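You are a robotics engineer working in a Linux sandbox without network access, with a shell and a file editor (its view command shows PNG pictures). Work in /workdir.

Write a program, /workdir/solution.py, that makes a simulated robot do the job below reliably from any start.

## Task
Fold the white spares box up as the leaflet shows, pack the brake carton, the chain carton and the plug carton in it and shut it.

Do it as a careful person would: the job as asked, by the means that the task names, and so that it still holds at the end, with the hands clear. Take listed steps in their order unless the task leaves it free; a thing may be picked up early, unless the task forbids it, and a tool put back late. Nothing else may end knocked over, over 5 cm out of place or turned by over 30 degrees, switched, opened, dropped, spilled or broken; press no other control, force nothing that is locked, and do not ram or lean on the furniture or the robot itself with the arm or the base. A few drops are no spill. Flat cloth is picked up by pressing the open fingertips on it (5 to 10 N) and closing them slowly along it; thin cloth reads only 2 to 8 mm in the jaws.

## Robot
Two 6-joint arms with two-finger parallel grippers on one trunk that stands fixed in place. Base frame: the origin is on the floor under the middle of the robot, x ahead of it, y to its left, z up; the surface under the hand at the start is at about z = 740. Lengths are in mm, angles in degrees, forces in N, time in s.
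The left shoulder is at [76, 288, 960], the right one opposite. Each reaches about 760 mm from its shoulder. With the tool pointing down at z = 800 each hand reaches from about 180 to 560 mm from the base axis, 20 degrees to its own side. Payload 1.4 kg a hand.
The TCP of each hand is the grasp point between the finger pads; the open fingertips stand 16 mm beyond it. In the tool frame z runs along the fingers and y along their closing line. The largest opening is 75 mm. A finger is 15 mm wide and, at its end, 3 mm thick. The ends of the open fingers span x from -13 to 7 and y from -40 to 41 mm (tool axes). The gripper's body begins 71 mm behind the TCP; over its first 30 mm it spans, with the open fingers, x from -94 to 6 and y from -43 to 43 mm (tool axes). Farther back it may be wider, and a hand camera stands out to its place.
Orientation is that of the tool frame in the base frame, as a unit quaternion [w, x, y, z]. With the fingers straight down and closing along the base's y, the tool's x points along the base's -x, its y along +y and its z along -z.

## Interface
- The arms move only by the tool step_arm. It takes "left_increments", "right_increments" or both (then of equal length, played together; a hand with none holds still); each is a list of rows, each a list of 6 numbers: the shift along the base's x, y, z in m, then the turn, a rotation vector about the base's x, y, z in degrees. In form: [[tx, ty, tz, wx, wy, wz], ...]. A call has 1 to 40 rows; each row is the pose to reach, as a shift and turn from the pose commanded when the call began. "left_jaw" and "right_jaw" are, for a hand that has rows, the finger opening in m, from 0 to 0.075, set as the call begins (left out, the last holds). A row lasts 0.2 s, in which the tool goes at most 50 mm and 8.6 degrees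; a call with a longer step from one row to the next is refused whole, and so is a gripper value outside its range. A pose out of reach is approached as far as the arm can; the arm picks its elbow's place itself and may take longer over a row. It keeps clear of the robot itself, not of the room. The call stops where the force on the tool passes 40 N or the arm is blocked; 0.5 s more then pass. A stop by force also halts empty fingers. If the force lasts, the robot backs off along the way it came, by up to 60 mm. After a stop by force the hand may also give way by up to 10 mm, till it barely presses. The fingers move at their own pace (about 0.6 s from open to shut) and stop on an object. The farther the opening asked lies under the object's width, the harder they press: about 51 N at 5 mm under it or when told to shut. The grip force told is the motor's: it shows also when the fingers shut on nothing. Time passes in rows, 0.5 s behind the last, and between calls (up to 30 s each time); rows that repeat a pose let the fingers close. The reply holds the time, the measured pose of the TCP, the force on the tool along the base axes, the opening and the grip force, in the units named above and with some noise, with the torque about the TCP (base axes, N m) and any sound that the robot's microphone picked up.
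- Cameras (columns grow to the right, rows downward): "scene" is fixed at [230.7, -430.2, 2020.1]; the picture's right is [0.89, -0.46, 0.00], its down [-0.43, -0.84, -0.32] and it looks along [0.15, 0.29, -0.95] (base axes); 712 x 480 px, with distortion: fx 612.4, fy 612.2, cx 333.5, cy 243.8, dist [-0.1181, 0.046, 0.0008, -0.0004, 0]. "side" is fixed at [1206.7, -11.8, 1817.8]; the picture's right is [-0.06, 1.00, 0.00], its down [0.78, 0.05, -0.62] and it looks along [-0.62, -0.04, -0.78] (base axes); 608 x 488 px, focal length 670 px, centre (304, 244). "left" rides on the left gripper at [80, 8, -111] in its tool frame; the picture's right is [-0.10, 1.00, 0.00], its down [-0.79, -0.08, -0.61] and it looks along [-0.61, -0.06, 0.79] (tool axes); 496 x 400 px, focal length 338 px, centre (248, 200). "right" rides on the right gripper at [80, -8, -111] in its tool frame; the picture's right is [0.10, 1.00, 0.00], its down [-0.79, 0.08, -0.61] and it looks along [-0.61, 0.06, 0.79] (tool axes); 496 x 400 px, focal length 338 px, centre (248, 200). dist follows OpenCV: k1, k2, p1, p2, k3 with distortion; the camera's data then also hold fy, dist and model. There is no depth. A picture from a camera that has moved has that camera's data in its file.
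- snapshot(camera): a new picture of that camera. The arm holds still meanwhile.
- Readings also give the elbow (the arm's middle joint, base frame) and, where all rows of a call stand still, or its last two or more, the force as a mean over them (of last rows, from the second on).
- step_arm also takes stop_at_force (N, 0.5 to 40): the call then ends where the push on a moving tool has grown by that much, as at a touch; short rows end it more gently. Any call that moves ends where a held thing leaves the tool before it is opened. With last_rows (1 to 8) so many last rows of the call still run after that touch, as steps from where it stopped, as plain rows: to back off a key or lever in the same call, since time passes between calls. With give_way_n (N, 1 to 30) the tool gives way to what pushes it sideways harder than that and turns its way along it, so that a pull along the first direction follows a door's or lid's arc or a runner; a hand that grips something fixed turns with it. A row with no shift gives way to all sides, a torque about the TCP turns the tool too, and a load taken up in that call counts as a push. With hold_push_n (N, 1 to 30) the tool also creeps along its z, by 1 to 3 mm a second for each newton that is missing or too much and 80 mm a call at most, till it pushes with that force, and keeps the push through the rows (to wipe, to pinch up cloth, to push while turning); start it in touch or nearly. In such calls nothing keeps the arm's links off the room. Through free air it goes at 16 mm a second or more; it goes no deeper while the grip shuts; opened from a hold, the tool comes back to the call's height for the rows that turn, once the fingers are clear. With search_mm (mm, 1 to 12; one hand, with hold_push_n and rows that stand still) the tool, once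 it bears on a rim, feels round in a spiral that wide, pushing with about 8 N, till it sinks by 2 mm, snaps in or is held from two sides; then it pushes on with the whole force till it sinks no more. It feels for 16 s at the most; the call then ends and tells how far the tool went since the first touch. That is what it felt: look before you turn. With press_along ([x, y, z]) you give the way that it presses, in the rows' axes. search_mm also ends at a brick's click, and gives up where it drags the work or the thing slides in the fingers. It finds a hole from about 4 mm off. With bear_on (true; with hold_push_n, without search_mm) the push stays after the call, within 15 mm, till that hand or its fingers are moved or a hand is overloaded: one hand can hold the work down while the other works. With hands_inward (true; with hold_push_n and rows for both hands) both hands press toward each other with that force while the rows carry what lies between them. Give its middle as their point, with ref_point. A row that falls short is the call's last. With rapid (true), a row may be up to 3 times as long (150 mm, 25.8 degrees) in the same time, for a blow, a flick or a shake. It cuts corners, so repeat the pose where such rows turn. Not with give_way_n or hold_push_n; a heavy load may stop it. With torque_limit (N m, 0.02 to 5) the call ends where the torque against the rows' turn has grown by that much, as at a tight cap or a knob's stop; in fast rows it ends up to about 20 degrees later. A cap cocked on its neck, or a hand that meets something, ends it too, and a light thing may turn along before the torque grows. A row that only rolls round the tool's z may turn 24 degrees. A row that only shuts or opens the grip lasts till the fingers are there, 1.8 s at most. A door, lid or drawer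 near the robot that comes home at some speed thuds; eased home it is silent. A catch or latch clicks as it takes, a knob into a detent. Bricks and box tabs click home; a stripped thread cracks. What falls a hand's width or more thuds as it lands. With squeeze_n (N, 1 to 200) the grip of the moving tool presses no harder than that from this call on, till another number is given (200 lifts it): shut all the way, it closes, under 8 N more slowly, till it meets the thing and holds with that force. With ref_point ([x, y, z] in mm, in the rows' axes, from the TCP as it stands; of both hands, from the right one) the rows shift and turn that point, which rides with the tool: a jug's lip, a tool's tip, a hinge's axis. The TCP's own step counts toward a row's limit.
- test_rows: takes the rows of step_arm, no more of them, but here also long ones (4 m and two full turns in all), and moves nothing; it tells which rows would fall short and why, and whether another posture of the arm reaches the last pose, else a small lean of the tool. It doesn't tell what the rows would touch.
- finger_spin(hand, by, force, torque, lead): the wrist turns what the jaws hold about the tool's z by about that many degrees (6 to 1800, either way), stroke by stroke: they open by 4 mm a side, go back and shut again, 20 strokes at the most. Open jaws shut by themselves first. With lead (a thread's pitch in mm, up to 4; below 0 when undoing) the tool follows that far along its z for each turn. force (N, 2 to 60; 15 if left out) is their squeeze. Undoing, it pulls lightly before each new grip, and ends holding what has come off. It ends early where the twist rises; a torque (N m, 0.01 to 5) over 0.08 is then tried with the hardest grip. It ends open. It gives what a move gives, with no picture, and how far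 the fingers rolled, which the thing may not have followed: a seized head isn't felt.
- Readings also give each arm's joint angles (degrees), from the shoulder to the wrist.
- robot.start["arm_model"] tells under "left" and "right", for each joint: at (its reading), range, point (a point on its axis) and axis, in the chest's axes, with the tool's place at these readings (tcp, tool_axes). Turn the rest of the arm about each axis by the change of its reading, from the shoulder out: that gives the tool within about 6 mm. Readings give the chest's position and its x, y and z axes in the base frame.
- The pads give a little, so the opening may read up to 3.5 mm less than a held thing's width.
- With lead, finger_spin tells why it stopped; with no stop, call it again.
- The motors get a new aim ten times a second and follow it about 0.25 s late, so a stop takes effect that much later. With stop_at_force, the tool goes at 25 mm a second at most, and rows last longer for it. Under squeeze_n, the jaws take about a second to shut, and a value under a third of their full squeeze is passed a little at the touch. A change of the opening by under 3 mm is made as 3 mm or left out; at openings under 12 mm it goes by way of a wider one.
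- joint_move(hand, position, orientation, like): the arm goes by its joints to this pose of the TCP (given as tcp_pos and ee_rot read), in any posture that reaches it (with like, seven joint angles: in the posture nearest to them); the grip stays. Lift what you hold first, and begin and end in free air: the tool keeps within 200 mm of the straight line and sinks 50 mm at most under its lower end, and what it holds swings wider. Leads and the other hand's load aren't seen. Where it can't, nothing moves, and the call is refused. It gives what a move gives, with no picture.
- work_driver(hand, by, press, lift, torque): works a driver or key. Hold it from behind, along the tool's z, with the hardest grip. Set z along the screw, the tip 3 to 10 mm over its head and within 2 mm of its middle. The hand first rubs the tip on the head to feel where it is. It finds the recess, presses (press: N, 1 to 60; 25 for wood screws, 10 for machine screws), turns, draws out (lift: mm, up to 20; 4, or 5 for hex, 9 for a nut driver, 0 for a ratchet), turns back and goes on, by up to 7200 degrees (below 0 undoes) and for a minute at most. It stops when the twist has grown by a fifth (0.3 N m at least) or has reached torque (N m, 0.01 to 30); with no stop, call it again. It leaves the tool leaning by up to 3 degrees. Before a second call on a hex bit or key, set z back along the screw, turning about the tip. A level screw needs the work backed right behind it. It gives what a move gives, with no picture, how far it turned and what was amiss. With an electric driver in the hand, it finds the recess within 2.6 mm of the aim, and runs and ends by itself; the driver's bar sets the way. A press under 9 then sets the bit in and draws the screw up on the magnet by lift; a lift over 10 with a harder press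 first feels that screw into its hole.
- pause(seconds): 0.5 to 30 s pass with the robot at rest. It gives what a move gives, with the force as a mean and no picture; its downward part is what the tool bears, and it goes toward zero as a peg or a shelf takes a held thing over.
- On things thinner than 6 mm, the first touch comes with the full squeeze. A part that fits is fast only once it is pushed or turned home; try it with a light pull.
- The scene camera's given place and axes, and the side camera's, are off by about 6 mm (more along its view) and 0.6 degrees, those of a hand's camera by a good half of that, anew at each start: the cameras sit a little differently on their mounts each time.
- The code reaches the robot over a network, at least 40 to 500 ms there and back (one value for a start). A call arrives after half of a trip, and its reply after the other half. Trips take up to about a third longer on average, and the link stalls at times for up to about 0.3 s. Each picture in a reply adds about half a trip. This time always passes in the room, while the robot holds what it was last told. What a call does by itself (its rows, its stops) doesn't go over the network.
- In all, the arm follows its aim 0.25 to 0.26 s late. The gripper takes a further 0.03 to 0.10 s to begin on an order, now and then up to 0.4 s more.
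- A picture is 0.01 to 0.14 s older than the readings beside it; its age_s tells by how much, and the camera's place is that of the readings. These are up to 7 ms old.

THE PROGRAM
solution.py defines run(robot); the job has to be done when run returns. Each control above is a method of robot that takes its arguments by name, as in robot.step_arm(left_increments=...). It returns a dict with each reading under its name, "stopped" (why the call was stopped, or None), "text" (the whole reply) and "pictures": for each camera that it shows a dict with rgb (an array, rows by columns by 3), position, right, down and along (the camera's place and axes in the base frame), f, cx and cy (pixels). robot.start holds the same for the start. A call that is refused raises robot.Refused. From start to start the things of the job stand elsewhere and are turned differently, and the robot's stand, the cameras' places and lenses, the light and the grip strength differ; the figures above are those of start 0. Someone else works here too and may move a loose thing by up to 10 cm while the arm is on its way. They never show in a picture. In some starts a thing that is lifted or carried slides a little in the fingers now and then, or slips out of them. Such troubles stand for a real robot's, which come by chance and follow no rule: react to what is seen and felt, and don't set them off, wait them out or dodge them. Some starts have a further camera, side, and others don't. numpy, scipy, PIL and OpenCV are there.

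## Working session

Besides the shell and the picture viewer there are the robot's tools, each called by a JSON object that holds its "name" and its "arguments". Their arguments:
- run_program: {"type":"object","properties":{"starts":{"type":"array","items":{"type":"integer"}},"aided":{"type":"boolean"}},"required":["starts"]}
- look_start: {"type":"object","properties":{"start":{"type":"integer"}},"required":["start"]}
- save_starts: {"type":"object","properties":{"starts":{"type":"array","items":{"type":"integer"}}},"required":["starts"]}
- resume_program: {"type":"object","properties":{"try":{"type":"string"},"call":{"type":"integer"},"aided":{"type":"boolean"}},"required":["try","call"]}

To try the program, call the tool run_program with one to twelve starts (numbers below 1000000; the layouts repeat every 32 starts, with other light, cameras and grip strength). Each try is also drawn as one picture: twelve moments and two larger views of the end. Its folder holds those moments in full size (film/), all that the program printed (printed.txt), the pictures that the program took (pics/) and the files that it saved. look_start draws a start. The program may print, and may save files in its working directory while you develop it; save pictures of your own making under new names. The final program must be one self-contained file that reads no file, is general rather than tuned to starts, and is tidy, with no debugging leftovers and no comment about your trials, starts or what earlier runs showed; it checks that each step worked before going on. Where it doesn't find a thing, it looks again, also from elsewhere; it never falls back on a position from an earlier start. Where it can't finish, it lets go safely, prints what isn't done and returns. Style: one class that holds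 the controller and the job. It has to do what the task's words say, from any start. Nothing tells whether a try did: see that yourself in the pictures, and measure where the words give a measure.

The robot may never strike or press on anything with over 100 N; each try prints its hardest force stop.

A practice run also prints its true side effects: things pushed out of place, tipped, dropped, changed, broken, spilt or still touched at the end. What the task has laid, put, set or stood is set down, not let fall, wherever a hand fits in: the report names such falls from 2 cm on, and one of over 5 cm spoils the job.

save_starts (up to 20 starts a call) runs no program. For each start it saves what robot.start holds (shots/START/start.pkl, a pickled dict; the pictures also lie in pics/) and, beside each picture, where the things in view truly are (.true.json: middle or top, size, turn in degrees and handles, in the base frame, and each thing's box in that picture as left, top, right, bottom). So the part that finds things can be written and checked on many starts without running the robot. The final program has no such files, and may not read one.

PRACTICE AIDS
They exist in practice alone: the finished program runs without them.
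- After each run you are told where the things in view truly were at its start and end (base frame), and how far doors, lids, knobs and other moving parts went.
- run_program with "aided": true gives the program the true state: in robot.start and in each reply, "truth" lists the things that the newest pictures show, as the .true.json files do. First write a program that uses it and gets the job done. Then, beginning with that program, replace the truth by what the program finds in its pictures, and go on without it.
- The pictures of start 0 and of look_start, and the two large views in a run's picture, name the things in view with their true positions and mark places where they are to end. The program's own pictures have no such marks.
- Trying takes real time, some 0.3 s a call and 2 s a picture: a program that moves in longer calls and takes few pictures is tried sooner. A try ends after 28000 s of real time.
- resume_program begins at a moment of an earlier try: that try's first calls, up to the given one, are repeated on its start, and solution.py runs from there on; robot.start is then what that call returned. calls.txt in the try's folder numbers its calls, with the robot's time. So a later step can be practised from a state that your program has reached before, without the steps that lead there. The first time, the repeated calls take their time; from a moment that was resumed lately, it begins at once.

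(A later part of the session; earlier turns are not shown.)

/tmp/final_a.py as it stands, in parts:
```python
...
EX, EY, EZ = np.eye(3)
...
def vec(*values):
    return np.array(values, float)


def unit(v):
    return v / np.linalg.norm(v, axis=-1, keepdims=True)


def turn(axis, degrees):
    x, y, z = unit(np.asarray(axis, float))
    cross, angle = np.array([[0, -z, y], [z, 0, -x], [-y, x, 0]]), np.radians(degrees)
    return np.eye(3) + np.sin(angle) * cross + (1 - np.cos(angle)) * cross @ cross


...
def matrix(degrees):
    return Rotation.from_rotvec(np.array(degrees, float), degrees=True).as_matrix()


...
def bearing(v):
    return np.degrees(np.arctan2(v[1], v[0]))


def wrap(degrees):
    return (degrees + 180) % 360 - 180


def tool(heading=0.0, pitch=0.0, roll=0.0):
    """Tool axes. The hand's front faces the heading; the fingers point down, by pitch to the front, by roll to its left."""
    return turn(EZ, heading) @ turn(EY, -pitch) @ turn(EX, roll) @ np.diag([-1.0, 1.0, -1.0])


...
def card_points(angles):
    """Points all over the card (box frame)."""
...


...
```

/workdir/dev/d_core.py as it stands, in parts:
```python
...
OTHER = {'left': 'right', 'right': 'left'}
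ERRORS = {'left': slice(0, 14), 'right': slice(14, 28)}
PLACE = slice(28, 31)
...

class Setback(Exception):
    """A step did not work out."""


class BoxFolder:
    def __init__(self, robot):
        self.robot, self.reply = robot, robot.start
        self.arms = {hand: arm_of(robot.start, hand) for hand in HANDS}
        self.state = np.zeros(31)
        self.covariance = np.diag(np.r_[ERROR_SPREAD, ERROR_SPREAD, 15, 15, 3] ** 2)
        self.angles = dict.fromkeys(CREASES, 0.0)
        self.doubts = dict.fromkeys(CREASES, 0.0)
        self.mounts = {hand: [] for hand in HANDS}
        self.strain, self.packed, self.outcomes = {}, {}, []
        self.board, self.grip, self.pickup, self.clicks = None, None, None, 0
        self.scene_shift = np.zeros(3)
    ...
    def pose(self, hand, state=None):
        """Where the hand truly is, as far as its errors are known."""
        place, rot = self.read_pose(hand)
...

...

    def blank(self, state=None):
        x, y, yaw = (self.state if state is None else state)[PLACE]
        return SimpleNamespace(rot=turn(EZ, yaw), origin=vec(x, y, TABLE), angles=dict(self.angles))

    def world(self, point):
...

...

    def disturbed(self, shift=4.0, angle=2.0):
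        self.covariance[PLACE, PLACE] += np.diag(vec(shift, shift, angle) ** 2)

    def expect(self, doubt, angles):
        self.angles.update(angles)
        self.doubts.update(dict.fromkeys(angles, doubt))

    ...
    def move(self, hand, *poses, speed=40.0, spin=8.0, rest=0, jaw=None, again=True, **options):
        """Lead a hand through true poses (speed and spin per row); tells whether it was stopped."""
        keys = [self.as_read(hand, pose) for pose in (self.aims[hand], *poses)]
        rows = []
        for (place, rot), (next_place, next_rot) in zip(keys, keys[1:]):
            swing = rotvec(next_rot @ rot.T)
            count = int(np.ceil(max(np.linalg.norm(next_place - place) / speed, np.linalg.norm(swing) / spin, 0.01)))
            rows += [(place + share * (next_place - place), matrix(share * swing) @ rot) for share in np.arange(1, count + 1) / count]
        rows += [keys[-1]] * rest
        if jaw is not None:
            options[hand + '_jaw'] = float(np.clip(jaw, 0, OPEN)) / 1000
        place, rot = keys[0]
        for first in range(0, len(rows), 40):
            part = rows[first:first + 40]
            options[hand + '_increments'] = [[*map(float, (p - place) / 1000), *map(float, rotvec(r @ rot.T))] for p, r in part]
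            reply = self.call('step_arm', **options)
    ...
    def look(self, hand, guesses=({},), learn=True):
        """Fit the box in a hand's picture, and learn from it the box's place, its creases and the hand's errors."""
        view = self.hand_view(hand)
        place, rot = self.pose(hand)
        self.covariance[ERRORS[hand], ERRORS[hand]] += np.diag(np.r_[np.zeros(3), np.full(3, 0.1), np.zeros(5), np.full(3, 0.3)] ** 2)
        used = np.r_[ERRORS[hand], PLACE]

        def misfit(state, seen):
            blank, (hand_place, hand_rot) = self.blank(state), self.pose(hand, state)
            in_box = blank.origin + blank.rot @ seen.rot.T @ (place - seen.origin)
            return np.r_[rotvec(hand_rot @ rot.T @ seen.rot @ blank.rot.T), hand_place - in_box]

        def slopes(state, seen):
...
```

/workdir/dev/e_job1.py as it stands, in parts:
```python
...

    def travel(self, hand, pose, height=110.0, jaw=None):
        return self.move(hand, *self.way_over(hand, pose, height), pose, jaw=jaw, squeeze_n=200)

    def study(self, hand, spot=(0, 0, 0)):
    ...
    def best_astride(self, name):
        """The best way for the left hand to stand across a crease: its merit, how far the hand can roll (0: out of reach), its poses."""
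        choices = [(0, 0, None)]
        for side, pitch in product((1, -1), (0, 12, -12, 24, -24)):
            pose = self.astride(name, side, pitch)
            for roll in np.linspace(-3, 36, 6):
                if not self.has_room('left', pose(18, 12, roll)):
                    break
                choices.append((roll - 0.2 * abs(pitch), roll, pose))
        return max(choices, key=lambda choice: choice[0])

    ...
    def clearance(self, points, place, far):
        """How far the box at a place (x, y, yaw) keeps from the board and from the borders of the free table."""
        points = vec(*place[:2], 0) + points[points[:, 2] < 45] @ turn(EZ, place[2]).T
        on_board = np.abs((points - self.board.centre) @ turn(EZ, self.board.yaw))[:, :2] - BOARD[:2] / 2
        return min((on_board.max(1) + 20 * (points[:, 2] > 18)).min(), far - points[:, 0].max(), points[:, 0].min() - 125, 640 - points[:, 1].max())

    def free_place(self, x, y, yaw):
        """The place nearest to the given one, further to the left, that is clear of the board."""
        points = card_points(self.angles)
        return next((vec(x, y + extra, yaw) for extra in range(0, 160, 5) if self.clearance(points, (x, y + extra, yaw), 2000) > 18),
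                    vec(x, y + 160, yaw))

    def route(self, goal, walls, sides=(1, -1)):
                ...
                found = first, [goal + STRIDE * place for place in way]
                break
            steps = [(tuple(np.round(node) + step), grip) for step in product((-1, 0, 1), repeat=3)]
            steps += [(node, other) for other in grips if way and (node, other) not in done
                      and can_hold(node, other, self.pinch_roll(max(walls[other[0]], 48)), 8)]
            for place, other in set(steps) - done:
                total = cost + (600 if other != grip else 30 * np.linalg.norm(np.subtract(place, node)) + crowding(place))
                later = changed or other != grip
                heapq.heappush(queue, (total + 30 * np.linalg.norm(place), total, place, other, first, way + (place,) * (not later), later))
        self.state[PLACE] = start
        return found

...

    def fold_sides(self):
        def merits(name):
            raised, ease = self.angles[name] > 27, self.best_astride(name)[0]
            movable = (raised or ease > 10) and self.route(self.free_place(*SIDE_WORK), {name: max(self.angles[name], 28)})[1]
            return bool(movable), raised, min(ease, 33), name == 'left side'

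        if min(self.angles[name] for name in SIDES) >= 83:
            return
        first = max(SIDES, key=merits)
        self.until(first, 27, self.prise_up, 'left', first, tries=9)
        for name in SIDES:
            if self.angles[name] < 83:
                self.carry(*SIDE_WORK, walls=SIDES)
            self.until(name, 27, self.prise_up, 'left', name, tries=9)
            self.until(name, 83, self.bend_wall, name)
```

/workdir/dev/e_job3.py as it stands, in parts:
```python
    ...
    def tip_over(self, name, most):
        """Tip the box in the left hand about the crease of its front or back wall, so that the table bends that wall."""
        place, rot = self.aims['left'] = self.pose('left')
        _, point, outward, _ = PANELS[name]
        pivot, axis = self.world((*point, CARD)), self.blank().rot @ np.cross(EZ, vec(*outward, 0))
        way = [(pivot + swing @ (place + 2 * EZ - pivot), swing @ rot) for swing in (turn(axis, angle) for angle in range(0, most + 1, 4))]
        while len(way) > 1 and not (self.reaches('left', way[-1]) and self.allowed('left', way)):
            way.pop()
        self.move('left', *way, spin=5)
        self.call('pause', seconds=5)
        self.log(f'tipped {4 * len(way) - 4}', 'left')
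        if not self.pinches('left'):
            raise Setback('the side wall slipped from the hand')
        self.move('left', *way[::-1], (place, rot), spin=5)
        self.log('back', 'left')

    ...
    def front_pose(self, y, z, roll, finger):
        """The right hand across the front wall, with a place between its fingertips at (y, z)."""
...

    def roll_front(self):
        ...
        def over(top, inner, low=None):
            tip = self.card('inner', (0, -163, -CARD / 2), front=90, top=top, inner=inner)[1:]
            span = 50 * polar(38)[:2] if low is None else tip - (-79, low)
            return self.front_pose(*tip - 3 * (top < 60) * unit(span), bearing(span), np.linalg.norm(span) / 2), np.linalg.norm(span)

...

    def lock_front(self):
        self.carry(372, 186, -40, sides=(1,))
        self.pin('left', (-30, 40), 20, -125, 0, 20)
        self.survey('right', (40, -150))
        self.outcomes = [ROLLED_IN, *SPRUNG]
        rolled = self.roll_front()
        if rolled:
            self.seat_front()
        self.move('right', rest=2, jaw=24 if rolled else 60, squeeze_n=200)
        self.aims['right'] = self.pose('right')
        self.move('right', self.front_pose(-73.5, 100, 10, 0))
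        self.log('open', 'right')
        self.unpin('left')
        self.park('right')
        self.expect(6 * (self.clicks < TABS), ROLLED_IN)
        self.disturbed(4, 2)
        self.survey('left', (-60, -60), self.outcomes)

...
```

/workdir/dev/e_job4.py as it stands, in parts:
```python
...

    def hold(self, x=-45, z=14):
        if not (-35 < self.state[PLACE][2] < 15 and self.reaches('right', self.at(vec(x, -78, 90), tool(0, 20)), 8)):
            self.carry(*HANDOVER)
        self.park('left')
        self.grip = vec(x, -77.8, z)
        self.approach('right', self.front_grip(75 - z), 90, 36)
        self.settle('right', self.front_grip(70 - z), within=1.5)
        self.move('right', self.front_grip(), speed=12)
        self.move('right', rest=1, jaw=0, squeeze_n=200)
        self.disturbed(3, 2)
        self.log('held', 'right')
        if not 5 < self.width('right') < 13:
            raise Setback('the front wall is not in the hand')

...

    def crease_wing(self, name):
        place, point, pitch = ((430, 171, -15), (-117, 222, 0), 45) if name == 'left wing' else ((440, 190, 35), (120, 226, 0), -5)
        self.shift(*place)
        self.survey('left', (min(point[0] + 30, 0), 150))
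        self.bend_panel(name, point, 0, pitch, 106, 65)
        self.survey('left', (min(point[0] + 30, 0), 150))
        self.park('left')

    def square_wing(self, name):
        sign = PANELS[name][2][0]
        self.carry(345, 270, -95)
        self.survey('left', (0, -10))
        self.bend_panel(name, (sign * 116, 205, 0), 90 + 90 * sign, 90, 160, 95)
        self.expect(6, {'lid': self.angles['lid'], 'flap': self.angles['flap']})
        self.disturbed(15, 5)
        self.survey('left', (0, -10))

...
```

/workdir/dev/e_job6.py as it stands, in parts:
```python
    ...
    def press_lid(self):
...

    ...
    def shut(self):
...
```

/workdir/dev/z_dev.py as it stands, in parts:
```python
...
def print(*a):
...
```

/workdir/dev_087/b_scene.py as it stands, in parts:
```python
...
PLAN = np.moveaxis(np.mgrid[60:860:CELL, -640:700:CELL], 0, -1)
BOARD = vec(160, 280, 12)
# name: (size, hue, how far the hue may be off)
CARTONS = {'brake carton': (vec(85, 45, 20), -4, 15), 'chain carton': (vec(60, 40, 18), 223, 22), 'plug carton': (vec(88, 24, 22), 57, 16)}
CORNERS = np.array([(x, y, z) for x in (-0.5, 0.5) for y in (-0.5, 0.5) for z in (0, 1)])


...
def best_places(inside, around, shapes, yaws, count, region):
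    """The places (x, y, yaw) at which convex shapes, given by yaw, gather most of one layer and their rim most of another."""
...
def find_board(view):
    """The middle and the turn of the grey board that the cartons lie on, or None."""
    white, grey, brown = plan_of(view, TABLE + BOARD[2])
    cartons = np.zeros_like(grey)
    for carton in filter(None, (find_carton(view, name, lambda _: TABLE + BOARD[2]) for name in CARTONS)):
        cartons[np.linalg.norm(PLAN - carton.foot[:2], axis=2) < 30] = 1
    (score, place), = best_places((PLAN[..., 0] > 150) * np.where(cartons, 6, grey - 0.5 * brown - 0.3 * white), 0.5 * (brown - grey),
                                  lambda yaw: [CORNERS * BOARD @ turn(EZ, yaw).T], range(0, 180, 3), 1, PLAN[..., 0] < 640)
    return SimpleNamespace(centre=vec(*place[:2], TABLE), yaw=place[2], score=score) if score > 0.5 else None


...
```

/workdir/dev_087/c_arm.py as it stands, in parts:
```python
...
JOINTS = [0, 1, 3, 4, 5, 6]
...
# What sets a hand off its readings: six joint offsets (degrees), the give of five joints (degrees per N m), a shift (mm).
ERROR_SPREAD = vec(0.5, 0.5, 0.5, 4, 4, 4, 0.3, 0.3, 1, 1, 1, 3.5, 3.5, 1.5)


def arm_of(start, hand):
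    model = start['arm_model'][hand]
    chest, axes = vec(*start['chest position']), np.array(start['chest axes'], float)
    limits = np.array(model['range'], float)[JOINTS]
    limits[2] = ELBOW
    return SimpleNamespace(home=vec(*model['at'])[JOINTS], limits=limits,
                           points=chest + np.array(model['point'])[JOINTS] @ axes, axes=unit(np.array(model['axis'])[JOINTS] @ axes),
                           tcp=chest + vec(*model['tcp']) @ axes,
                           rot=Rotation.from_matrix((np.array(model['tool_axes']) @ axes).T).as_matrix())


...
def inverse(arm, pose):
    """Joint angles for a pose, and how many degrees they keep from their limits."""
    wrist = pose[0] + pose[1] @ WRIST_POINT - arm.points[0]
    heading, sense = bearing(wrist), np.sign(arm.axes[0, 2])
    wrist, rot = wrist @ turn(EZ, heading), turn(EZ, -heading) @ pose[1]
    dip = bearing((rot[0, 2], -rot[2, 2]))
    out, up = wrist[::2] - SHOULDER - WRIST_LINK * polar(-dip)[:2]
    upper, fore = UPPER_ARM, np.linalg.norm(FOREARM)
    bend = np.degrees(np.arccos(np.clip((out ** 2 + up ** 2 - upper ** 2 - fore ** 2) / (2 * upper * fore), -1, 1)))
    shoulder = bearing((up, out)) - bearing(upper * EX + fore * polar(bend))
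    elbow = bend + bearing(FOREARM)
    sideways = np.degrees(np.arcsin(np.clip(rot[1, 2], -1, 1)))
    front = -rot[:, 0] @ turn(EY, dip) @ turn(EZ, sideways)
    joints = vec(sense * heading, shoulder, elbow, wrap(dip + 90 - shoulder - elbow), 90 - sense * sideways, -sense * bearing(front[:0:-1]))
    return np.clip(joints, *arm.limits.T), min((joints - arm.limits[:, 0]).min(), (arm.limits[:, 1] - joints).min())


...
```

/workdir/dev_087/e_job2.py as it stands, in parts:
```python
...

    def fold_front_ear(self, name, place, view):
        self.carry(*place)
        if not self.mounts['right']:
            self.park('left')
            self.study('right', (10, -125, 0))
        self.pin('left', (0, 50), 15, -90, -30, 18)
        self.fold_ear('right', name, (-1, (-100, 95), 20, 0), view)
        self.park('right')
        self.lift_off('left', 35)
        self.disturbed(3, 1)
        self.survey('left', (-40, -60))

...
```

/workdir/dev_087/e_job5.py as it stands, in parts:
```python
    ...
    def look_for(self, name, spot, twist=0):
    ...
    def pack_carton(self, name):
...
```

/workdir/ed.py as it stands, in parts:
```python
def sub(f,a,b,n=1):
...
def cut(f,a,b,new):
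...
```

```bash
cd /workdir/dev; cat e_job5.py e_job6.py e_job7.py; cat ../final.py
```

```text
    # ------------------------------------------------------------ packing

    def in_box(self, points):
        blank = self.blank()
        return (points - blank.origin) @ blank.rot

    def ground(self, point):
        """The height of what lies under a point."""
        if within(OUTLINES['floor'], self.in_box(point)[:2]):
            return TABLE + CARD
        return TABLE + BOARD[2] * (np.abs((point - self.board.centre) @ turn(EZ, self.board.yaw))[:2] < BOARD[:2] / 2).all()

    def look_for(self, name, spot, twist=0):
        for pitch in range(0, 50, 5):
            rot = tool(self.radial('right', spot) + twist, pitch)
            place = vec(*spot[:2], TABLE + 10) + rot @ vec(35, 0, -160)
            place[0] = max(place[0], NEAR + 30)
            if self.reaches('right', (place, rot), 8):
                break
        self.travel('right', (place, rot), height=110, jaw=OPEN)
        return find_carton(self.hand_view('right'), name, self.ground)

    def seek_carton(self, name):
        """Find a carton with the hand's camera: where the scene camera shows it, else over the board, the table and the box."""
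        self.park('right')
        rough = find_carton(self.scene_view(), name, self.ground)
        along = 80 * polar(self.board.yaw + 90)
        spots = [self.board.centre + share * along for share in (0, 1, -1)] + [self.world((x, y, 0)) for x, y in ((0, -130), (0, 0))]
        for spot in ([rough.foot] if rough else []) + spots:
            for twist in (0, 50):
                carton = self.look_for(name, spot, twist)
                if carton:
                    return carton
        raise Setback(f'the {name} is not to be seen')

    @staticmethod
    def carton_grip(carton, flip, pitch, roll):
        """The pose that takes a carton by its sides, the opening for it, and how high over its foot the fingertips are."""
        jaw = min(carton.size[:2]) + 24 - abs(roll) / 3
        height = max(6, carton.size[2] - 22, jaw / 2 * abs(np.sin(np.radians(roll))) - 1)
        rot = tool(carton.yaw + 90 * (carton.size[0] < carton.size[1]) + flip, pitch, roll)
        return (carton.foot + height * EZ - TIP * rot[:, 2], rot), jaw, height

    def grip_style(self, carton, wanted):
        """Flip, pitch and roll of a grip on a carton that is in reach, the pitch near the wanted one; None if there is none."""
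        styles = [(flip, pitch, roll) for flip in (0, 180) for pitch in range(-10, 41, 10) for roll in (0, 8, -8, 16, -16, 23, -23)]
        for style in sorted(styles, key=lambda style: abs(style[1] - wanted) / 3 + abs(style[2])):
            (place, rot), _, _ = self.carton_grip(carton, *style)
            way = [(place + offset, rot) for offset in (-65 * rot[:, 2], 40 * EZ, 0)]
            if all(self.reaches('right', pose, 6) for pose in way) and self.allowed('right', [(p - 10 * EX, r) for p, r in way]):
                return style
        return None

    def draw_near(self, carton):
        """Rake a carton that lies out of reach to the hand's side with both fingertips."""
        radial = self.radial('right', carton.foot)
        away, depth = min(((carton.yaw + 90 * k, carton.size[k % 2]) for k in range(4)), key=lambda side: abs(wrap(side[0] - radial)))
        sense = 1 if np.linalg.norm((carton.foot - self.arms['right'].points[0])[:2]) > 400 else -1
        start = carton.foot + sense * (depth / 2 + 30) * polar(away) + (TIP + 8) * EZ
        place, rot = self.leaning('right', start, tool(away))
        self.travel('right', (place + 40 * EZ, rot), height=70, jaw=30)
        self.settle('right', (place, rot), within=2, tries=1)
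        end = place - sense * 95 * polar(away)
        self.move('right', (end, rot), speed=10)
        self.move('right', (end + sense * 15 * polar(away), rot), (end + sense * 15 * polar(away) + 60 * EZ, rot), speed=20)

    def slot(self, name, size):
        """Where across the box a carton goes: at its usual place, unless a packed one is in the way."""
        def room(x):
            return min([max(xs.min() - x, x - xs.max()) for xs in self.packed.values()] + [86 - abs(x)]) - min(size[:2]) / 2

        return max(range(-70, 71, 2), key=lambda x: min(room(x), 12) - 0.01 * abs(x - SLOTS[name]))

    def take_carton(self, name, carton, wanted):
        """Grip a carton, if it still lies there; tells the hand's pitch and the height of its fingertips over the carton's foot."""
        style = self.grip_style(carton, wanted)
        if style is None:
            return self.draw_near(carton)
        (place, rot), _, _ = self.carton_grip(carton, *style)
        self.travel('right', (place - 65 * rot[:, 2], rot), height=80, jaw=OPEN)
        seen, carton = carton, find_carton(self.hand_view('right'), name, self.ground)
        self.log(f'{name} {seen.foot} {seen.yaw:.0f} {style} -> {carton and (carton.foot, round(carton.yaw), round(carton.error, 1))}')
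        if carton is None or np.linalg.norm(carton.foot - seen.foot) > 25:
            return None
        skew = wrap(2 * (carton.yaw - seen.yaw)) / 2
        if abs(skew) > 20 or (carton.size != seen.size).any():
            return None
        carton.yaw = seen.yaw + skew
        (place, rot), jaw, height = self.carton_grip(carton, *style)
        self.move('right', (place + 30 * EZ, rot), jaw=jaw)
        self.settle('right', (place + 30 * EZ, rot), within=1.5, tries=2)
        self.move('right', (place, rot), speed=10)
        self.pickup = place, rot
        self.move('right', rest=1, jaw=0, squeeze_n=30)
        self.log('gripped', 'right')
        return (style[1], height) if -6 < self.width('right') - min(carton.size[:2]) < 9 else None

    def lay_carton(self, x, lean, pitch, height):
        """Set the carton in the hand down on the box's floor, x across it; tells whether it stayed in the hand till then."""
        def over_slot(rise):
            return self.at(vec(x, 4, CARD + height + rise), tool(90, lean))

        rise = 64 + 45 * abs(np.sin(np.radians(lean - pitch)))
        place, rot = self.aims['right']
        self.move('right', (place + 35 * EZ, rot), speed=15)
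        if self.width('right') > 12:
            self.move('right', *self.way_over('right', over_slot(rise), height + rise), over_slot(rise), speed=25)
        self.log(f'over slot {x} lean {lean}', 'right')
        if self.width('right') > 12:
            self.settle('right', over_slot(rise), within=1.5, tries=2)
            if not self.stays('right'):
                raise Setback('the box has been moved')
            self.move('right', over_slot(25), speed=10)
        if self.width('right') <= 12:
            return False
        self.move('right', over_slot(-3), speed=5, squeeze_n=15)
        self.log('down', 'right')
        self.move('right', rest=2, jaw=self.width('right') + 12, squeeze_n=200)
        self.move('right', over_slot(75), speed=15)
        return True

    def put_back(self):
        """Set the carton in the hand down where it was taken from."""
        place, rot = self.pickup
        above = place + 30 * EZ, rot
        self.move('right', *self.way_over('right', above, 75), above, speed=25)
        self.settle('right', above, within=2, tries=1)
        self.move('right', (place - 2 * EZ, rot), speed=5, squeeze_n=15)

    def pack_carton(self, name):
        carton = self.seek_carton(name)
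        if not self.holds(carton):
            x = self.slot(name, carton.size)
            lean = next((lean for lean in range(10, 40, 5) if self.reaches('right', self.at(vec(x, 4, 85), tool(90, lean)), 8)), 40)
            grip = self.take_carton(name, carton, lean)
            laid = grip and self.lay_carton(x, lean, *grip)
            self.move('right', rest=1, jaw=OPEN, squeeze_n=200)
            self.pickup = None
            carton = laid and self.look_for(name, self.world((x, 0, 0)))
            self.log(f'placed {carton and (self.in_box(carton.foot), round(carton.yaw - self.state[30]), round(carton.error, 1))}')
        if carton and self.holds(carton):
            self.packed[name] = self.corners(carton)[:, 0]

    def corners(self, carton):
        """A carton's corners in the box frame."""
        return self.in_box(carton.foot + CORNERS * carton.size @ turn(EZ, carton.yaw).T)

    def holds(self, carton):
        """Whether a carton lies in the box, clear of the places that the wings and the flap go to."""
        return (np.abs(self.corners(carton)[:, :2] - (0, 7)) < (89, 70)).all()

    def pack(self):
        self.carry(380, 145, -20)
        self.park('left')
        for name in CARTONS:
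            for _ in range(5):
                if name not in self.packed:
                    self.pack_carton(name)
            if name not in self.packed:
                raise Setback(f'the {name} is not in the box')
        self.park('right')

    # ------------------------------------------------------------ shutting the lid

    def on_lid(self, point):
        """The open left hand with one fingertip at a point; the other one is lower and further back."""
        return self.at(point, turn(EX, -28) @ tool(0, 5), -OPEN / 2)

    def behind_lid(self, lid, reach):
        """The left fingertip on the lid's back, reach from its crease; the back wall stands upright."""
        return self.on_lid(self.card('lid', (-10, 124.8 + reach, -1.5), back=90, lid=lid))

    def backing(self, lid):
        """One left fingertip on the lowered lid, the other behind the back wall."""
        return self.behind_lid(lid, 65 / np.sin(np.radians(lid)))

    def raise_lid(self):
        """Lead the lid till the back wall stands against the ears: by its far edge or, if its crease is broken, close to that."""
        back, lid = self.angles['back'], self.angles['lid']

        def behind(angle, off=0.0, rise=0.0):
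            point = self.card('lid', (-10, 268 if lid < 20 else 204, 0), back=angle, lid=lid)
            return self.on_lid(point + turn(EX, -28) @ vec(0, 10 + off, rise - 22))

        self.travel('left', behind(back, 40, 30), height=self.clear_height() + 35, jaw=OPEN)
        self.move('left', behind(back, 25), *map(behind, np.linspace(back, 90, 8)), speed=15)
        self.log('lid up', 'left', finger=-OPEN / 2)

    def lower_lid(self):
        """The left hand pushes the lid down till its wings are in the box; the right one backs the front wall meanwhile."""
        self.shift(400, 165, 8, grip=(-15, 32))
        self.survey('left', (-60, 60))
        steps = [(lid, reach, 0, 0) for lid, reach in ((8, 105), (16, 75), (25, 55))]
        steps += [(26, 55, 8, 18), (28, 55, 25, 26), (34, 55, 45, 26), (47, 55, 60, 26), (58, 60, 60, 26), (63, 66, 60, 26), (67, 69, 60, 26)]
        passed = sum(lid < self.angles['lid'] + 8 for lid, *_ in steps) if self.angles['lid'] >= 20 else 0
        for _, _, roll, jaw in steps[:passed]:
            self.steer('right', [self.front_grip(0, roll, max(jaw, 9))], [jaw], most=15)
        self.raise_lid()
        for lid, reach, roll, jaw in steps[max(passed - 1, 0):]:
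            self.steer('left', [self.behind_lid(lid, reach)], most=15)
            self.steer('right', [self.front_grip(0, roll, max(jaw, 9))], [jaw], most=15)
        self.move('right', self.front_grip(50, 60, 26), speed=10)
        self.grip = None

    def tuck_flap(self):
        """The right fingertips push the flap in over the front wall, and the left ones lower it behind that wall."""
        def post(y, z):
            return self.at(vec(-20, y, z), turn(EX, 12) @ tool(0, 20))

        self.move('right', post(-118, 66), jaw=0)
        self.steer('left', [self.backing(67)] * 2, most=8)
        self.steer('right', [post(y, 59) for y in (-100, -84, -72, -62, -60, -60)], most=36)
        self.steer('left', [self.backing(lid) for lid in (72, 76, 79)], most=8)
        self.steer('right', [post(-66, 59)])
        self.steer('left', [self.backing(83)], most=8)
        self.move('right', post(-90, 62), post(-130, 100))

    def press_lid(self):
        self.steer('left', [self.backing(lid) for lid in (87, 90, 91)], most=6)
        self.call('pause', seconds=5)
        self.log('pressed', 'left', finger=-OPEN / 2)
        self.lift_off('left', 70)

    def shut_lid(self):
        self.outcomes = [SHUT, AJAR]
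        self.lower_lid()
        self.tuck_flap()
        self.park('right')
        self.press_lid()
        self.call('pause', seconds=3)
        self.expect(6, SHUT)
        self.disturbed(8, 3)
        self.survey('left', (-110, 0), self.outcomes)

    def shut(self):
        self.until('lid', 84, self.shut_lid)

    # ------------------------------------------------------------ the whole job

    def table_views(self):
        """Views of the table: from the scene camera and, for as long as more are needed, from the raised hands."""
        yield self.scene_view()
        for hand, y in (('left', 230), ('right', -200), ('left', 60), ('right', -40)):
            place = vec(300, y, TABLE + 280)
            self.travel(hand, self.leaning(hand, place, tool(0, -10)), height=self.clear_height(), jaw=OPEN)
            view = self.hand_view(hand)
            self.park(hand)
            yield view

    def take_place(self, fit):
        """Begin anew from the box's place in a view of the table."""
        self.state[PLACE] = *fit.blank.origin[:2], wrap(bearing(fit.blank.rot[:, 0]) + 40) - 40
        self.covariance[PLACE] = self.covariance[:, PLACE] = 0
        self.disturbed(15, 3)
        self.log(f'located {self.state[PLACE]} {fit.found}/{fit.share:.2f}')

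    def locate(self):
        """Find the flat box and the board anywhere on the table."""
        fit = next(filter(None, (find_box(view, self.angles, {}) for view in self.table_views())), None)
        board = next(filter(None, map(find_board, self.table_views())), None)
        if fit is None or board is None:
            raise Setback(f'the {"box" if board else "board"} is not to be seen')
        self.take_place(fit)
        self.study('left')
        shift = self.blank().origin[:2] - fit.blank.origin[:2]
        if np.linalg.norm(shift) < 35:
            self.scene_shift[:2] += shift
            board.centre[:2] += shift
        self.board = board
        self.log(f'board {board.centre} {board.yaw}')

    def relocate(self):
        """Find the box again, first near its last known place; the last action on it may or may not have had its outcome."""
        last, angles, guesses = self.state[PLACE].copy(), dict(self.angles), [{}, *self.outcomes]
        loose = {name: min(max(2 * doubt, 6), 15) for name, doubt in self.doubts.items() if doubt or any(name in g for g in guesses)}
        doubts = {**self.doubts, **loose}
        for view, near in ((view, near) for view in self.table_views() for near in (last, None)):
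            fits = filter(None, (find_box(view, {**angles, **guess}, loose, near) for guess in guesses))
            fit = max(fits, key=lambda fit: fit.score, default=None)
            if fit:
                self.take_place(fit)
                self.angles, self.doubts = dict(angles), dict(doubts)
                with suppress(Setback):
                    close = self.survey('left', (-40, -20), [*guesses, fit.blank.angles])
                    if (near is not None and fit.share > 0.75) or (close.found >= 70 and close.share > 0.68):
                        return
                self.park('left')
        self.state[PLACE], self.angles, self.doubts = last, angles, doubts
        raise Setback('the box is not to be seen')

    def withdraw(self):
        """Set down what is carried, let go of the box and take both hands away."""
        for hand in sorted(HANDS, key=lambda hand: self.width(hand) > 1, reverse=True):
            if hand not in self.strain:
                self.aims[hand] = self.pose(hand)
            laden = hand == 'right' and self.pickup is not None and self.width(hand) > 12
            if laden:
                with suppress(Setback):
                    self.put_back()
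            with suppress(Setback):
                self.move(hand, rest=2, jaw=self.width(hand) + (15 if laden else 45) * (self.width(hand) > 1), squeeze_n=200)
                self.lift_off(hand, max(10.0, TABLE + 90 - self.aims[hand][0][2]))
        self.grip = self.pickup = None
        for hand in HANDS:
            with suppress(Setback):
                self.park(hand)

    def until(self, name, angle, action, *arguments, tries=3):
        """Repeat an action till a crease is seen to have reached an angle."""
        for _ in range(tries):
            if self.angles[name] < angle:
                self.outcomes = [{name: self.angles[name]}, {name: angle + 8}]
                action(*arguments)
                self.outcomes = []
        if self.angles[name] < angle:
            raise Setback(f'the {name} stays at {self.angles[name]:.0f} degrees')

    def work(self, first=0):
        steps = [(self.fold_sides, 'side walls up'), (self.fold_front_ears, 'front ears in'), (self.fold_front, 'front wall rolled in'),
                 (self.fold_back_ears, 'back ears in'), (self.fold_back, 'back wall up'), (self.fold_lid, 'wings and flap folded'),
                 (self.pack, 'cartons packed'), (self.shut, 'lid shut')]
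        done, furthest, setbacks = first, first, 0
        while done < len(steps) and setbacks < 6:
            try:
                if self.board is None:
                    self.locate()
                elif setbacks:
                    self.relocate()
                    done = min(done, 5) if self.packed else 0
                while done < len(steps):
                    self.log(f'STEP {done}')
                    steps[done][0]()
                    done += 1
                    if done > furthest:
                        furthest, setbacks = done, 0
            except (Setback, ValueError, self.robot.Refused) as setback:
                print(f'Setback ({steps[done][1]}): {setback}')
                setbacks += 1
            self.withdraw()
        print('Not done: ' + ', '.join(words for _, words in steps[done:]) if done < len(steps) else 'The box is folded, packed and shut.')
# builds the final, self-contained program from dev/ into the file given
import re,sys,glob,ast
parts=['a_geo.py','b_pic.py','b_scene.py','c_arm.py','d_core.py']+sorted(f.split('/')[-1] for f in glob.glob('/workdir/dev/e_job*.py'))
out='"""Fold the white spares box from its flat blank, pack the three cartons in it and shut it."""\n\n'
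for p in parts:
    t=open('/workdir/dev/'+p).read().strip('\n')
    out+=t+'\n'+('\n' if p.startswith(('d_','e_')) else '\n\n')
out=re.sub(r'(?m)^ *self\.(log|report)\(.*\n','',out)
for a,b in (('def work(self, first=0):','def work(self):'),('done, furthest, setbacks = first, first, 0','done = furthest = setbacks = 0')):
    assert a in out; out=out.replace(a,b)
out=re.sub(r'\n{3,}(?=    )','\n\n',out)
out=out.rstrip('\n')+'\n\n\ndef run(robot):\n    BoxFolder(robot).work()\n'
tree=ast.parse(out)
names=[n.id for n in ast.walk(tree) if isinstance(n,ast.Name) and isinstance(n.ctx,ast.Load)]+[n.attr for n in ast.walk(tree) if isinstance(n,ast.Attribute) and isinstance(n.ctx,ast.Load)]
defs=[n.name for n in ast.walk(tree) if isinstance(n,ast.FunctionDef)]+[n.id for n in ast.walk(tree) if isinstance(n,ast.Name) and isinstance(n.ctx,ast.Store)]+[n.attr for n in ast.walk(tree) if isinstance(n,ast.Attribute) and isinstance(n.ctx,ast.Store)]
print('unused:',sorted(set(defs)-set(names)-{'_','run','__init__'}),'| lines',out.count('\n'),'| longest',max(map(len,out.split('\n'))))
open(sys.argv[1],'w').write(out)
```

```bash
cd /workdir; cp -r dev dev_088; python3 final.py /tmp/before.py; awk 'length>132 {print FILENAME":"FNR": "length}' dev/a_geo.py dev/b_pic.py dev/b_scene.py dev/c_arm.py dev/d_core.py dev/e_job*.py; cat ed.py
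```

```text
unused: [] | lines 1779 | longest 148
dev/b_scene.py:7: 139
dev/b_scene.py:70: 134
dev/c_arm.py:18: 133
dev/c_arm.py:47: 140
dev/d_core.py:9: 137
dev/d_core.py:124: 134
dev/d_core.py:216: 134
dev/e_job1.py:100: 137
dev/e_job1.py:208: 148
dev/e_job1.py:213: 133
dev/e_job1.py:254: 140
dev/e_job3.py:13: 139
dev/e_job3.py:51: 133
dev/e_job5.py:29: 133
dev/e_job5.py:58: 134
dev/e_job5.py:83: 135
dev/e_job6.py:33: 142
dev/e_job7.py:39: 133
dev/e_job7.py:83: 136
dev/e_job7.py:104: 139
def sub(f,a,b,n=1):
    p='/workdir/dev/'+f; t=open(p).read(); assert a in t,(f,a[:60]); open(p,'w').write(t.replace(a,b) if n==0 else t.replace(a,b,n))
def cut(f,a,b,new):
    p='/workdir/dev/'+f; t=open(p).read(); i=t.index(a); j=t.index(b,i) if b else len(t); open(p,'w').write(t[:i]+new+t[j:])
```

```bash
cd /workdir; cat > /tmp/tidy.py <<'EOF'
import sys; sys.path.insert(0,'/workdir')
from ed import *
sub('b_scene.py',"""CARTONS = {'brake carton': (vec(85, 45, 20), -4, 15), 'chain carton': (vec(60, 40, 18), 223, 22), 'plug carton': (vec(88, 24, 22), 57, 16)}""",
"""CARTONS = {'brake carton': (vec(85, 45, 20), -4, 15),
           'chain carton': (vec(60, 40, 18), 223, 22),
           'plug carton': (vec(88, 24, 22), 57, 16)}""")
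sub('b_scene.py',"""    (score, place), = best_places((PLAN[..., 0] > 150) * np.where(cartons, 6, grey - 0.5 * brown - 0.3 * white), 0.5 * (brown - grey),
                                  lambda yaw: [CORNERS * BOARD @ turn(EZ, yaw).T], range(0, 180, 3), 1, PLAN[..., 0] < 640)""",
"""    inside = (PLAN[..., 0] > 150) * np.where(cartons, 6, grey - 0.5 * brown - 0.3 * white)
    (score, place), = best_places(inside, 0.5 * (brown - grey), lambda yaw: [CORNERS * BOARD @ turn(EZ, yaw).T],
                                  range(0, 180, 3), 1, PLAN[..., 0] < 640)""")
sub('c_arm.py',"""                           points=chest + np.array(model['point'])[JOINTS] @ axes, axes=unit(np.array(model['axis'])[JOINTS] @ axes),
                           tcp=chest + vec(*model['tcp']) @ axes,""",
"""                           points=chest + np.array(model['point'])[JOINTS] @ axes,
                           axes=unit(np.array(model['axis'])[JOINTS] @ axes), tcp=chest + vec(*model['tcp']) @ axes,""")
sub('c_arm.py',"""    joints = vec(sense * heading, shoulder, elbow, wrap(dip + 90 - shoulder - elbow), 90 - sense * sideways, -sense * bearing(front[:0:-1]))""",
"""    joints = vec(sense * heading, shoulder, elbow,
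                 wrap(dip + 90 - shoulder - elbow), 90 - sense * sideways, -sense * bearing(front[:0:-1]))""")
sub('c_arm.py',"""def arm_of(start, hand):
""",'''def arm_of(start, hand):
    """The six moving joints of an arm in the base frame, as they stand at the start."""
''')
cut('d_core.py',"ERRORS = {","\n\nclass Setback",'''# The estimated state holds the errors of both hands and the box's place (x, y, yaw).
ERRORS = {'left': slice(0, 14), 'right': slice(14, 28)}
PLACE = slice(28, 31)
PARKED = {'left': (vec(280, 480, 1000), tool(40)), 'right': (vec(280, -450, 1000), tool(-30))}
SHUT_FINGERS = np.array([(x, sign * y, z) for x, y, z in ((6, 3, 0), (-6, 3, 0), (6, 9, -21), (-24, 6, -21))
                         for sign in (-1, 1)], float)
OPEN = 75.0
DOWN = [0, 0, -1]

SIDES = ('left side', 'right side')
WALL = 48.0
TABS = 2
SQUARE = 4.0  # the hand's roll at which a pinched side wall stands upright
SLOTS = {'brake carton': -48, 'chain carton': 12, 'plug carton': 60}
# Crease angles of the front wall and of the lid: at home, and after springing back.
ROLLED_IN = {'front': 90, 'top': 80, 'inner': 99}
SPRUNG = ({'front': 52, 'top': 55, 'inner': 62}, {'front': 52, 'top': 50, 'inner': 10})
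SHUT, AJAR = {'back': 88, 'lid': 92, 'flap': 90}, {'back': 50, 'lid': 42, 'flap': 58}

# The box is slid to where the wrists can do each fold; such places are (x, y, yaw).
SIDE_WORK, HANDOVER = (350, 255, -78), (400, 170, -20)
STRIDE = vec(30, 30, 13)
NEAR, FAR = 235.0, 672.0
''')
sub('d_core.py',"""class BoxFolder:
""",'''class BoxFolder:
    """Drives both arms by a running estimate of the box's place, its creases and the hands' errors."""

''')
sub('d_core.py',"""            rows += [(place + share * (next_place - place), matrix(share * swing) @ rot) for share in np.arange(1, count + 1) / count]""",
"""            shares = np.arange(1, count + 1) / count
            rows += [(place + share * (next_place - place), matrix(share * swing) @ rot) for share in shares]""")
sub('d_core.py',"""        self.covariance[ERRORS[hand], ERRORS[hand]] += np.diag(np.r_[np.zeros(3), np.full(3, 0.1), np.zeros(5), np.full(3, 0.3)] ** 2)""",
"""        self.covariance[ERRORS[hand], ERRORS[hand]] += np.diag(ERROR_DRIFT ** 2)""")
sub('c_arm.py',"""3.5, 3.5, 1.5)
""","""3.5, 3.5, 1.5)
ERROR_DRIFT = vec(0, 0, 0, 0.1, 0.1, 0.1, 0, 0, 0, 0, 0, 0.3, 0.3, 0.3)
""")
sub('d_core.py',"""    def disturbed(self, shift=4.0, angle=2.0):
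""",'''    def disturbed(self, shift=4.0, angle=2.0):
        """Allow for the box having slid and turned by about so much."""
''')
sub('d_core.py',"""    def expect(self, doubt, angles):
""",'''    def expect(self, doubt, angles):
        """Take creases to be at about these angles, till the next look tells better."""
''')
sub('d_core.py',"""    def blank(self, state=None):
""",'''    def blank(self, state=None):
        """The box's frame and crease angles."""
''')
sub('e_job1.py','''"""The best way for the left hand to stand across a crease: its merit, how far the hand can roll (0: out of reach), its poses."""''',
'''"""The best way for the left hand to stand across a crease: merit, how far it can roll (0: out of reach), poses."""''')
sub('e_job1.py',"""        return min((on_board.max(1) + 20 * (points[:, 2] > 18)).min(), far - points[:, 0].max(), points[:, 0].min() - 125, 640 - points[:, 1].max())""",
"""        off_board = (on_board.max(1) + 20 * (points[:, 2] > 18)).min()
        return min(off_board, far - points[:, 0].max(), points[:, 0].min() - 125, 640 - points[:, 1].max())""")
sub('e_job1.py',"""        points = card_points(self.angles)
        return next((vec(x, y + extra, yaw) for extra in range(0, 160, 5) if self.clearance(points, (x, y + extra, yaw), 2000) > 18),
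                    vec(x, y + 160, yaw))""",
"""        points, places = card_points(self.angles), [vec(x, y + extra, yaw) for extra in range(0, 161, 5)]
        return next((place for place in places if self.clearance(points, place, 2000) > 18), places[-1])""")
sub('e_job1.py',"""                heapq.heappush(queue, (total + 30 * np.linalg.norm(place), total, place, other, first, way + (place,) * (not later), later))""",
"""                passed = way if later else way + (place,)
                heapq.heappush(queue, (total + 30 * np.linalg.norm(place), total, place, other, first, passed, later))""")
sub('e_job1.py',"""    def fold_sides(self):
""",'''    def fold_sides(self):
        """Prise up the side wall that makes the best handle, then stand both walls upright."""
''')
sub('e_job1.py',"""    def travel(self, hand, pose, height=110.0, jaw=None):
""",'''    def travel(self, hand, pose, height=110.0, jaw=None):
        """Take a hand up, over and down to a pose."""
''')
sub('e_job3.py',"""        way = [(pivot + swing @ (place + 2 * EZ - pivot), swing @ rot) for swing in (turn(axis, angle) for angle in range(0, most + 1, 4))]""",
"""        swings = [turn(axis, angle) for angle in range(0, most + 1, 4)]
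        way = [(pivot + swing @ (place + 2 * EZ - pivot), swing @ rot) for swing in swings]""")
sub('e_job3.py',"""            return self.front_pose(*tip - 3 * (top < 60) * unit(span), bearing(span), np.linalg.norm(span) / 2), np.linalg.norm(span)""",
"""            jaw = np.linalg.norm(span)
            return self.front_pose(*tip - 3 * (top < 60) * unit(span), bearing(span), jaw / 2), jaw""")
sub('e_job3.py',"""    def lock_front(self):
""",'''    def lock_front(self):
        """The left hand pins the floor while the right one rolls the front wall in and seats its tabs."""
''')
sub('e_job2.py',"""    def fold_front_ear(self, name, place, view):
""",'''    def fold_front_ear(self, name, place, view):
        """The left hand pins the floor while the right one folds a front ear."""
''')
sub('e_job4.py',"""    def hold(self, x=-45, z=14):
""",'''    def hold(self, x=-45, z=14):
        """The right hand takes the doubled front wall, x along it and with the fingertips z over the table."""
''')
sub('e_job4.py',"""    def crease_wing(self, name):
""",'''    def crease_wing(self, name):
        """Give a wing its first bend while the right hand holds the box."""
''')
sub('e_job4.py',"""    def square_wing(self, name):
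""",'''    def square_wing(self, name):
        """Bend a wing far over, so that it springs back to square and will pass inside the side wall."""
''')
sub('e_job5.py',"""        spots = [self.board.centre + share * along for share in (0, 1, -1)] + [self.world((x, y, 0)) for x, y in ((0, -130), (0, 0))]""",
"""        spots = [self.board.centre + share * along for share in (0, 1, -1)] + [self.world((0, y, 0)) for y in (-130, 0)]""")
sub('e_job5.py',"""        away, depth = min(((carton.yaw + 90 * k, carton.size[k % 2]) for k in range(4)), key=lambda side: abs(wrap(side[0] - radial)))""",
"""        sides = [(carton.yaw + 90 * k, carton.size[k % 2]) for k in range(4)]
        away, depth = min(sides, key=lambda side: abs(wrap(side[0] - radial)))""")
sub('e_job5.py',"""    def look_for(self, name, spot, twist=0):
""",'''    def look_for(self, name, spot, twist=0):
        """Look for a carton with the right hand's camera from above a spot."""
''')
sub('e_job5.py',"""    def pack_carton(self, name):
""",'''    def pack_carton(self, name):
        """Move a carton into the box; it counts as packed once it is seen lying there."""
''')
sub('e_job6.py',"""        steps = [(lid, reach, 0, 0) for lid, reach in ((8, 105), (16, 75), (25, 55))]
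        steps += [(26, 55, 8, 18), (28, 55, 25, 26), (34, 55, 45, 26), (47, 55, 60, 26), (58, 60, 60, 26), (63, 66, 60, 26), (67, 69, 60, 26)]
""","""        # the lid's angle, the left fingertip's reach on it, the right hand's roll and its opening
        steps = [(8, 105, 0, 0), (16, 75, 0, 0), (25, 55, 0, 0), (26, 55, 8, 18), (28, 55, 25, 26),
                 (34, 55, 45, 26), (47, 55, 60, 26), (58, 60, 60, 26), (63, 66, 60, 26), (67, 69, 60, 26)]
""")
sub('e_job6.py',"""    def press_lid(self):
""",'''    def press_lid(self):
        """Push the lid home and hold it there till its crease has set."""
''')
sub('e_job7.py',"""        loose = {name: min(max(2 * doubt, 6), 15) for name, doubt in self.doubts.items() if doubt or any(name in g for g in guesses)}""",
"""        loose = {name: min(max(2 * doubt, 6), 15) for name, doubt in self.doubts.items()
                 if doubt or any(name in guess for guess in guesses)}""")
sub('e_job7.py',"""        steps = [(self.fold_sides, 'side walls up'), (self.fold_front_ears, 'front ears in'), (self.fold_front, 'front wall rolled in'),
                 (self.fold_back_ears, 'back ears in'), (self.fold_back, 'back wall up'), (self.fold_lid, 'wings and flap folded'),
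                 (self.pack, 'cartons packed'), (self.shut, 'lid shut')]""",
'''        """Go through the steps; after a setback, let go, find the box again and do what is still undone."""
        steps = [(self.fold_sides, 'side walls up'), (self.fold_front_ears, 'front ears in'),
                 (self.fold_front, 'front wall rolled in'), (self.fold_back_ears, 'back ears in'),
                 (self.fold_back, 'back wall up'), (self.fold_lid, 'wings and flap folded'),
                 (self.pack, 'cartons packed'), (self.shut, 'lid shut')]''')
sub('e_job7.py',"""        print('Not done: ' + ', '.join(words for _, words in steps[done:]) if done < len(steps) else 'The box is folded, packed and shut.')""",
"""        undone = ', '.join(words for _, words in steps[done:])
        print(f'Not done: {undone}.' if undone else 'The box is folded, packed and shut.')""")
EOF
python3 /tmp/tidy.py && python3 final.py /tmp/after.py && awk 'length>132 {print FNR": "length}' /tmp/after.py; grep -n "FAR\|NEAR" /tmp/after.py; cat dev/z_dev.py; cat st.py; cat start0/pics/000_scene.json | head -c 600
```

```text
unused: [] | lines 1816 | longest 132
395:    red, _, blue = cv2.remap(balanced(view), pixels, None, cv2.INTER_LINEAR).transpose(2, 0, 1)
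593:NEAR, FAR = 235.0, 672.0
1052:        far = max(FAR + 20, (start[0] + (points @ turn(EZ, start[2]).T)[:, 0]).max() + 15)
1491:            place[0] = max(place[0], NEAR + 30)
    def report(self, hand, view, fit):
        pass


import pickle,base64,traceback
RESUME=None
import builtins
LOG=[]
def print(*a):
    t=' '.join(map(str,a)); LOG.append(t)
    if t.startswith(('Setback','Not done','The box','Traceback')): builtins.print(t[-600:])
np.set_printoptions(precision=1,suppress=True,linewidth=200)
SH={'left front ear':'lfe','right front ear':'rfe','left back ear':'lbe','right back ear':'rbe','left side':'ls','right side':'rs','front wall':'fw','wall top':'wt','inner wall':'iw','back wall':'bw','lid':'lid','left lid wing':'lw','right lid wing':'rw','lid flap':'flap'}
MY={'lfe':'left front ear','rfe':'right front ear','lbe':'left back ear','rbe':'right back ear','ls':'left side','rs':'right side','fw':'front','wt':'top','iw':'inner','bw':'back','lid':'lid','lw':'left wing','rw':'right wing','flap':'flap'}
def overlay(view,blank):
    im=view.rgb[...,::-1].astype(np.uint8).copy(); im[view.blind>0]//=2
    for u,v in card_edges(view)[0]: im[int(round(v))%im.shape[0],int(round(u))%im.shape[1]]=(0,200,0)
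    if blank is not None:
        for u,v in visible_rims(view,blank)[2]: cv2.circle(im,(int(round(u)),int(round(v))),1,(0,0,255),-1)
    return im
class Dev(BoxFolder):
    verbose=True
    def __init__(s,robot):
        s.T={}; s.ang={}; s.shown={}; s.n=0; s.calls=0; s.hist={}; s.note(robot.start)
        if RESUME is None: super().__init__(robot)
        else:
            s.clicks=0; s.strain={}; s.packed={}; s.pickup=None; s.outcomes=[]; s.scene_shift=np.zeros(3); s.__dict__.update(pickle.loads(base64.b64decode(RESUME))); s.robot=robot; s.reply={**s.reply,**robot.start}; [a.limits.__setitem__(2,ELBOW) for a in s.arms.values()]; s.note(robot.start)
    def keep(s):
        s.hist[s.calls]=pickle.dumps({k:(v if k!='reply' else {a:b for a,b in v.items() if a not in('pictures','truth')}) for k,v in s.__dict__.items() if k not in('robot','hist') and not callable(v)})
    def finish(s):
        open('log.txt','w').write('\n'.join(LOG)+'\n'); s.keep(); pickle.dump(s.hist,open('states.pkl','wb'))
    def note(s,r):
        for t in r.get('truth',[]) or []:
            s.T[t['name']]=t; n=t['name'].replace('white spares box ','')
            if n in SH: s.ang[SH[n]]=t['now']
    def call(s,control,**a):
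        s.keep(); r=super().call(control,**a); s.note(r); s.calls+=1
        x=[l for l in r['text'].split('\n') if l and not l.startswith(('clock','left_','right_','chest','left joints','right joints','truth','stops so far'))]
        if x and control not in('snapshot','test_rows'): print(f'   #{s.calls}',' | '.join(l.replace('the force on the tool changed by as much as was asked','touch').replace("; the commanded pose now lies on the row's line, as far along as the tool got",'').replace('out of reach, approached as far as the arm can','SHORT')[:120] for l in x))
        return r
    def truth_box(s):
        b=s.T['white spares box']; return vec(*b['centre'][:2],b['yaw'])
    def changed(s):
        o=' '.join(f'{k}={v:.0f}' for k,v in s.ang.items() if abs(v-s.shown.get(k,0))>0.9)
        for k,v in s.ang.items():
            if abs(v-s.shown.get(k,0))>0.9: s.shown[k]=v
        if 'white spares box' in s.T:
            b=(*s.truth_box().astype(int).tolist(),s.T['white spares box']['tilt'])
            if b!=s.shown.get('box'): s.shown['box']=b; o+=f' box{b}'
        return o
    def log(s,tag,*hands,finger=0):
        o=f"[{s.reply['clock']:.0f} #{s.calls}] {tag}:"
        for h in hands: o+=f" {h[0]} tip{s.tip(h,finger if h==hands[0] else 0)} F{(s.force(h)@s.blank().rot).round().astype(int)} w{s.width(h):.0f}"
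        print(o,s.changed())
    def report(s,hand,view,fit):
        s.n+=1; s.last=(fit.found,round(fit.share,2)) if fit else None; pickle.dump((view.rgb.astype(np.uint8),{k:v for k,v in view.__dict__.items() if k!='rgb'},s.state.copy(),dict(s.angles),dict(s.doubts),dict(s.ang)),open(f'view{s.calls:03d}.pkl','wb')); cv2.imwrite(f'look{s.calls:03d}.png',cv2.rotate(overlay(view,fit and fit.blank),cv2.ROTATE_180))
    def look(s,hand,guesses=({},),learn=True):
        before=s.state[PLACE].copy(); a0=dict(s.angles); fit=super().look(hand,guesses,learn)
        if fit and not learn: print(f'   #{s.calls} glance {hand[0]} {fit.found}/{fit.share:.2f} off{fit.blank.origin-s.blank().origin}'); return fit
        if fit is None: print(f'   #{s.calls} look {hand[0]} FAILED',s.last); return fit
        if s.verbose: print(f'   #{s.calls} look {hand[0]} {fit.found}/{fit.share:.2f} moved{s.state[PLACE]-before}',' '.join(f"{k}={s.angles[m]:.0f}±{s.doubts[m]:.0f}({s.ang.get(k,-1):.0f})" for k,m in MY.items() if abs(s.angles[m]-a0[m])>3 or abs(s.angles[m]-s.ang.get(k,s.angles[m]))>4))
        return fit
def run(robot):
    s=Dev(robot)
    try: job(s)
    except Exception: print('Traceback '+traceback.format_exc()[-580:])
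    s.finish()
import sys,glob,re
# st.py RUNPREFIX : one-line summaries
for d in sorted(glob.glob(f'/workdir/runs/{sys.argv[1]}*')):
    try: L=open(d+'/log.txt').read().split('\n')
    except FileNotFoundError: print(d,'no log'); continue
    out=[]
    for l in L:
        m=re.match(r'\[(\d+) #(\d+)\] STEP (\d)',l)
        if m: out.append(f'{m.group(3)}@{m.group(2)}')
        elif l.startswith(('Setback','Traceback')): out.append('!'+l.split('): ')[-1][:34]+'!')
        elif l.startswith('Not done'): out.append('NOT DONE')
    print(d.split('/')[-1],' '.join(out),'| looks failed',sum('FAILED' in l for l in L),'t',[l for l in L if l.startswith('[')][-1].split()[0][1:])
{"position": [230.7, -430.2, 2020.1], "right": [0.8901, -0.4558, 0.0], "down": [-0.4312, -0.842, -0.3243], "along": [0.1478, 0.2886, -0.946], "f": 612.4, "cx": 333.5, "cy": 243.8, "fy": 612.2, "dist": [-0.1181, 0.046, 0.0008, -0.0004, 0], "model": "radial", "age_s": 0.094}
```

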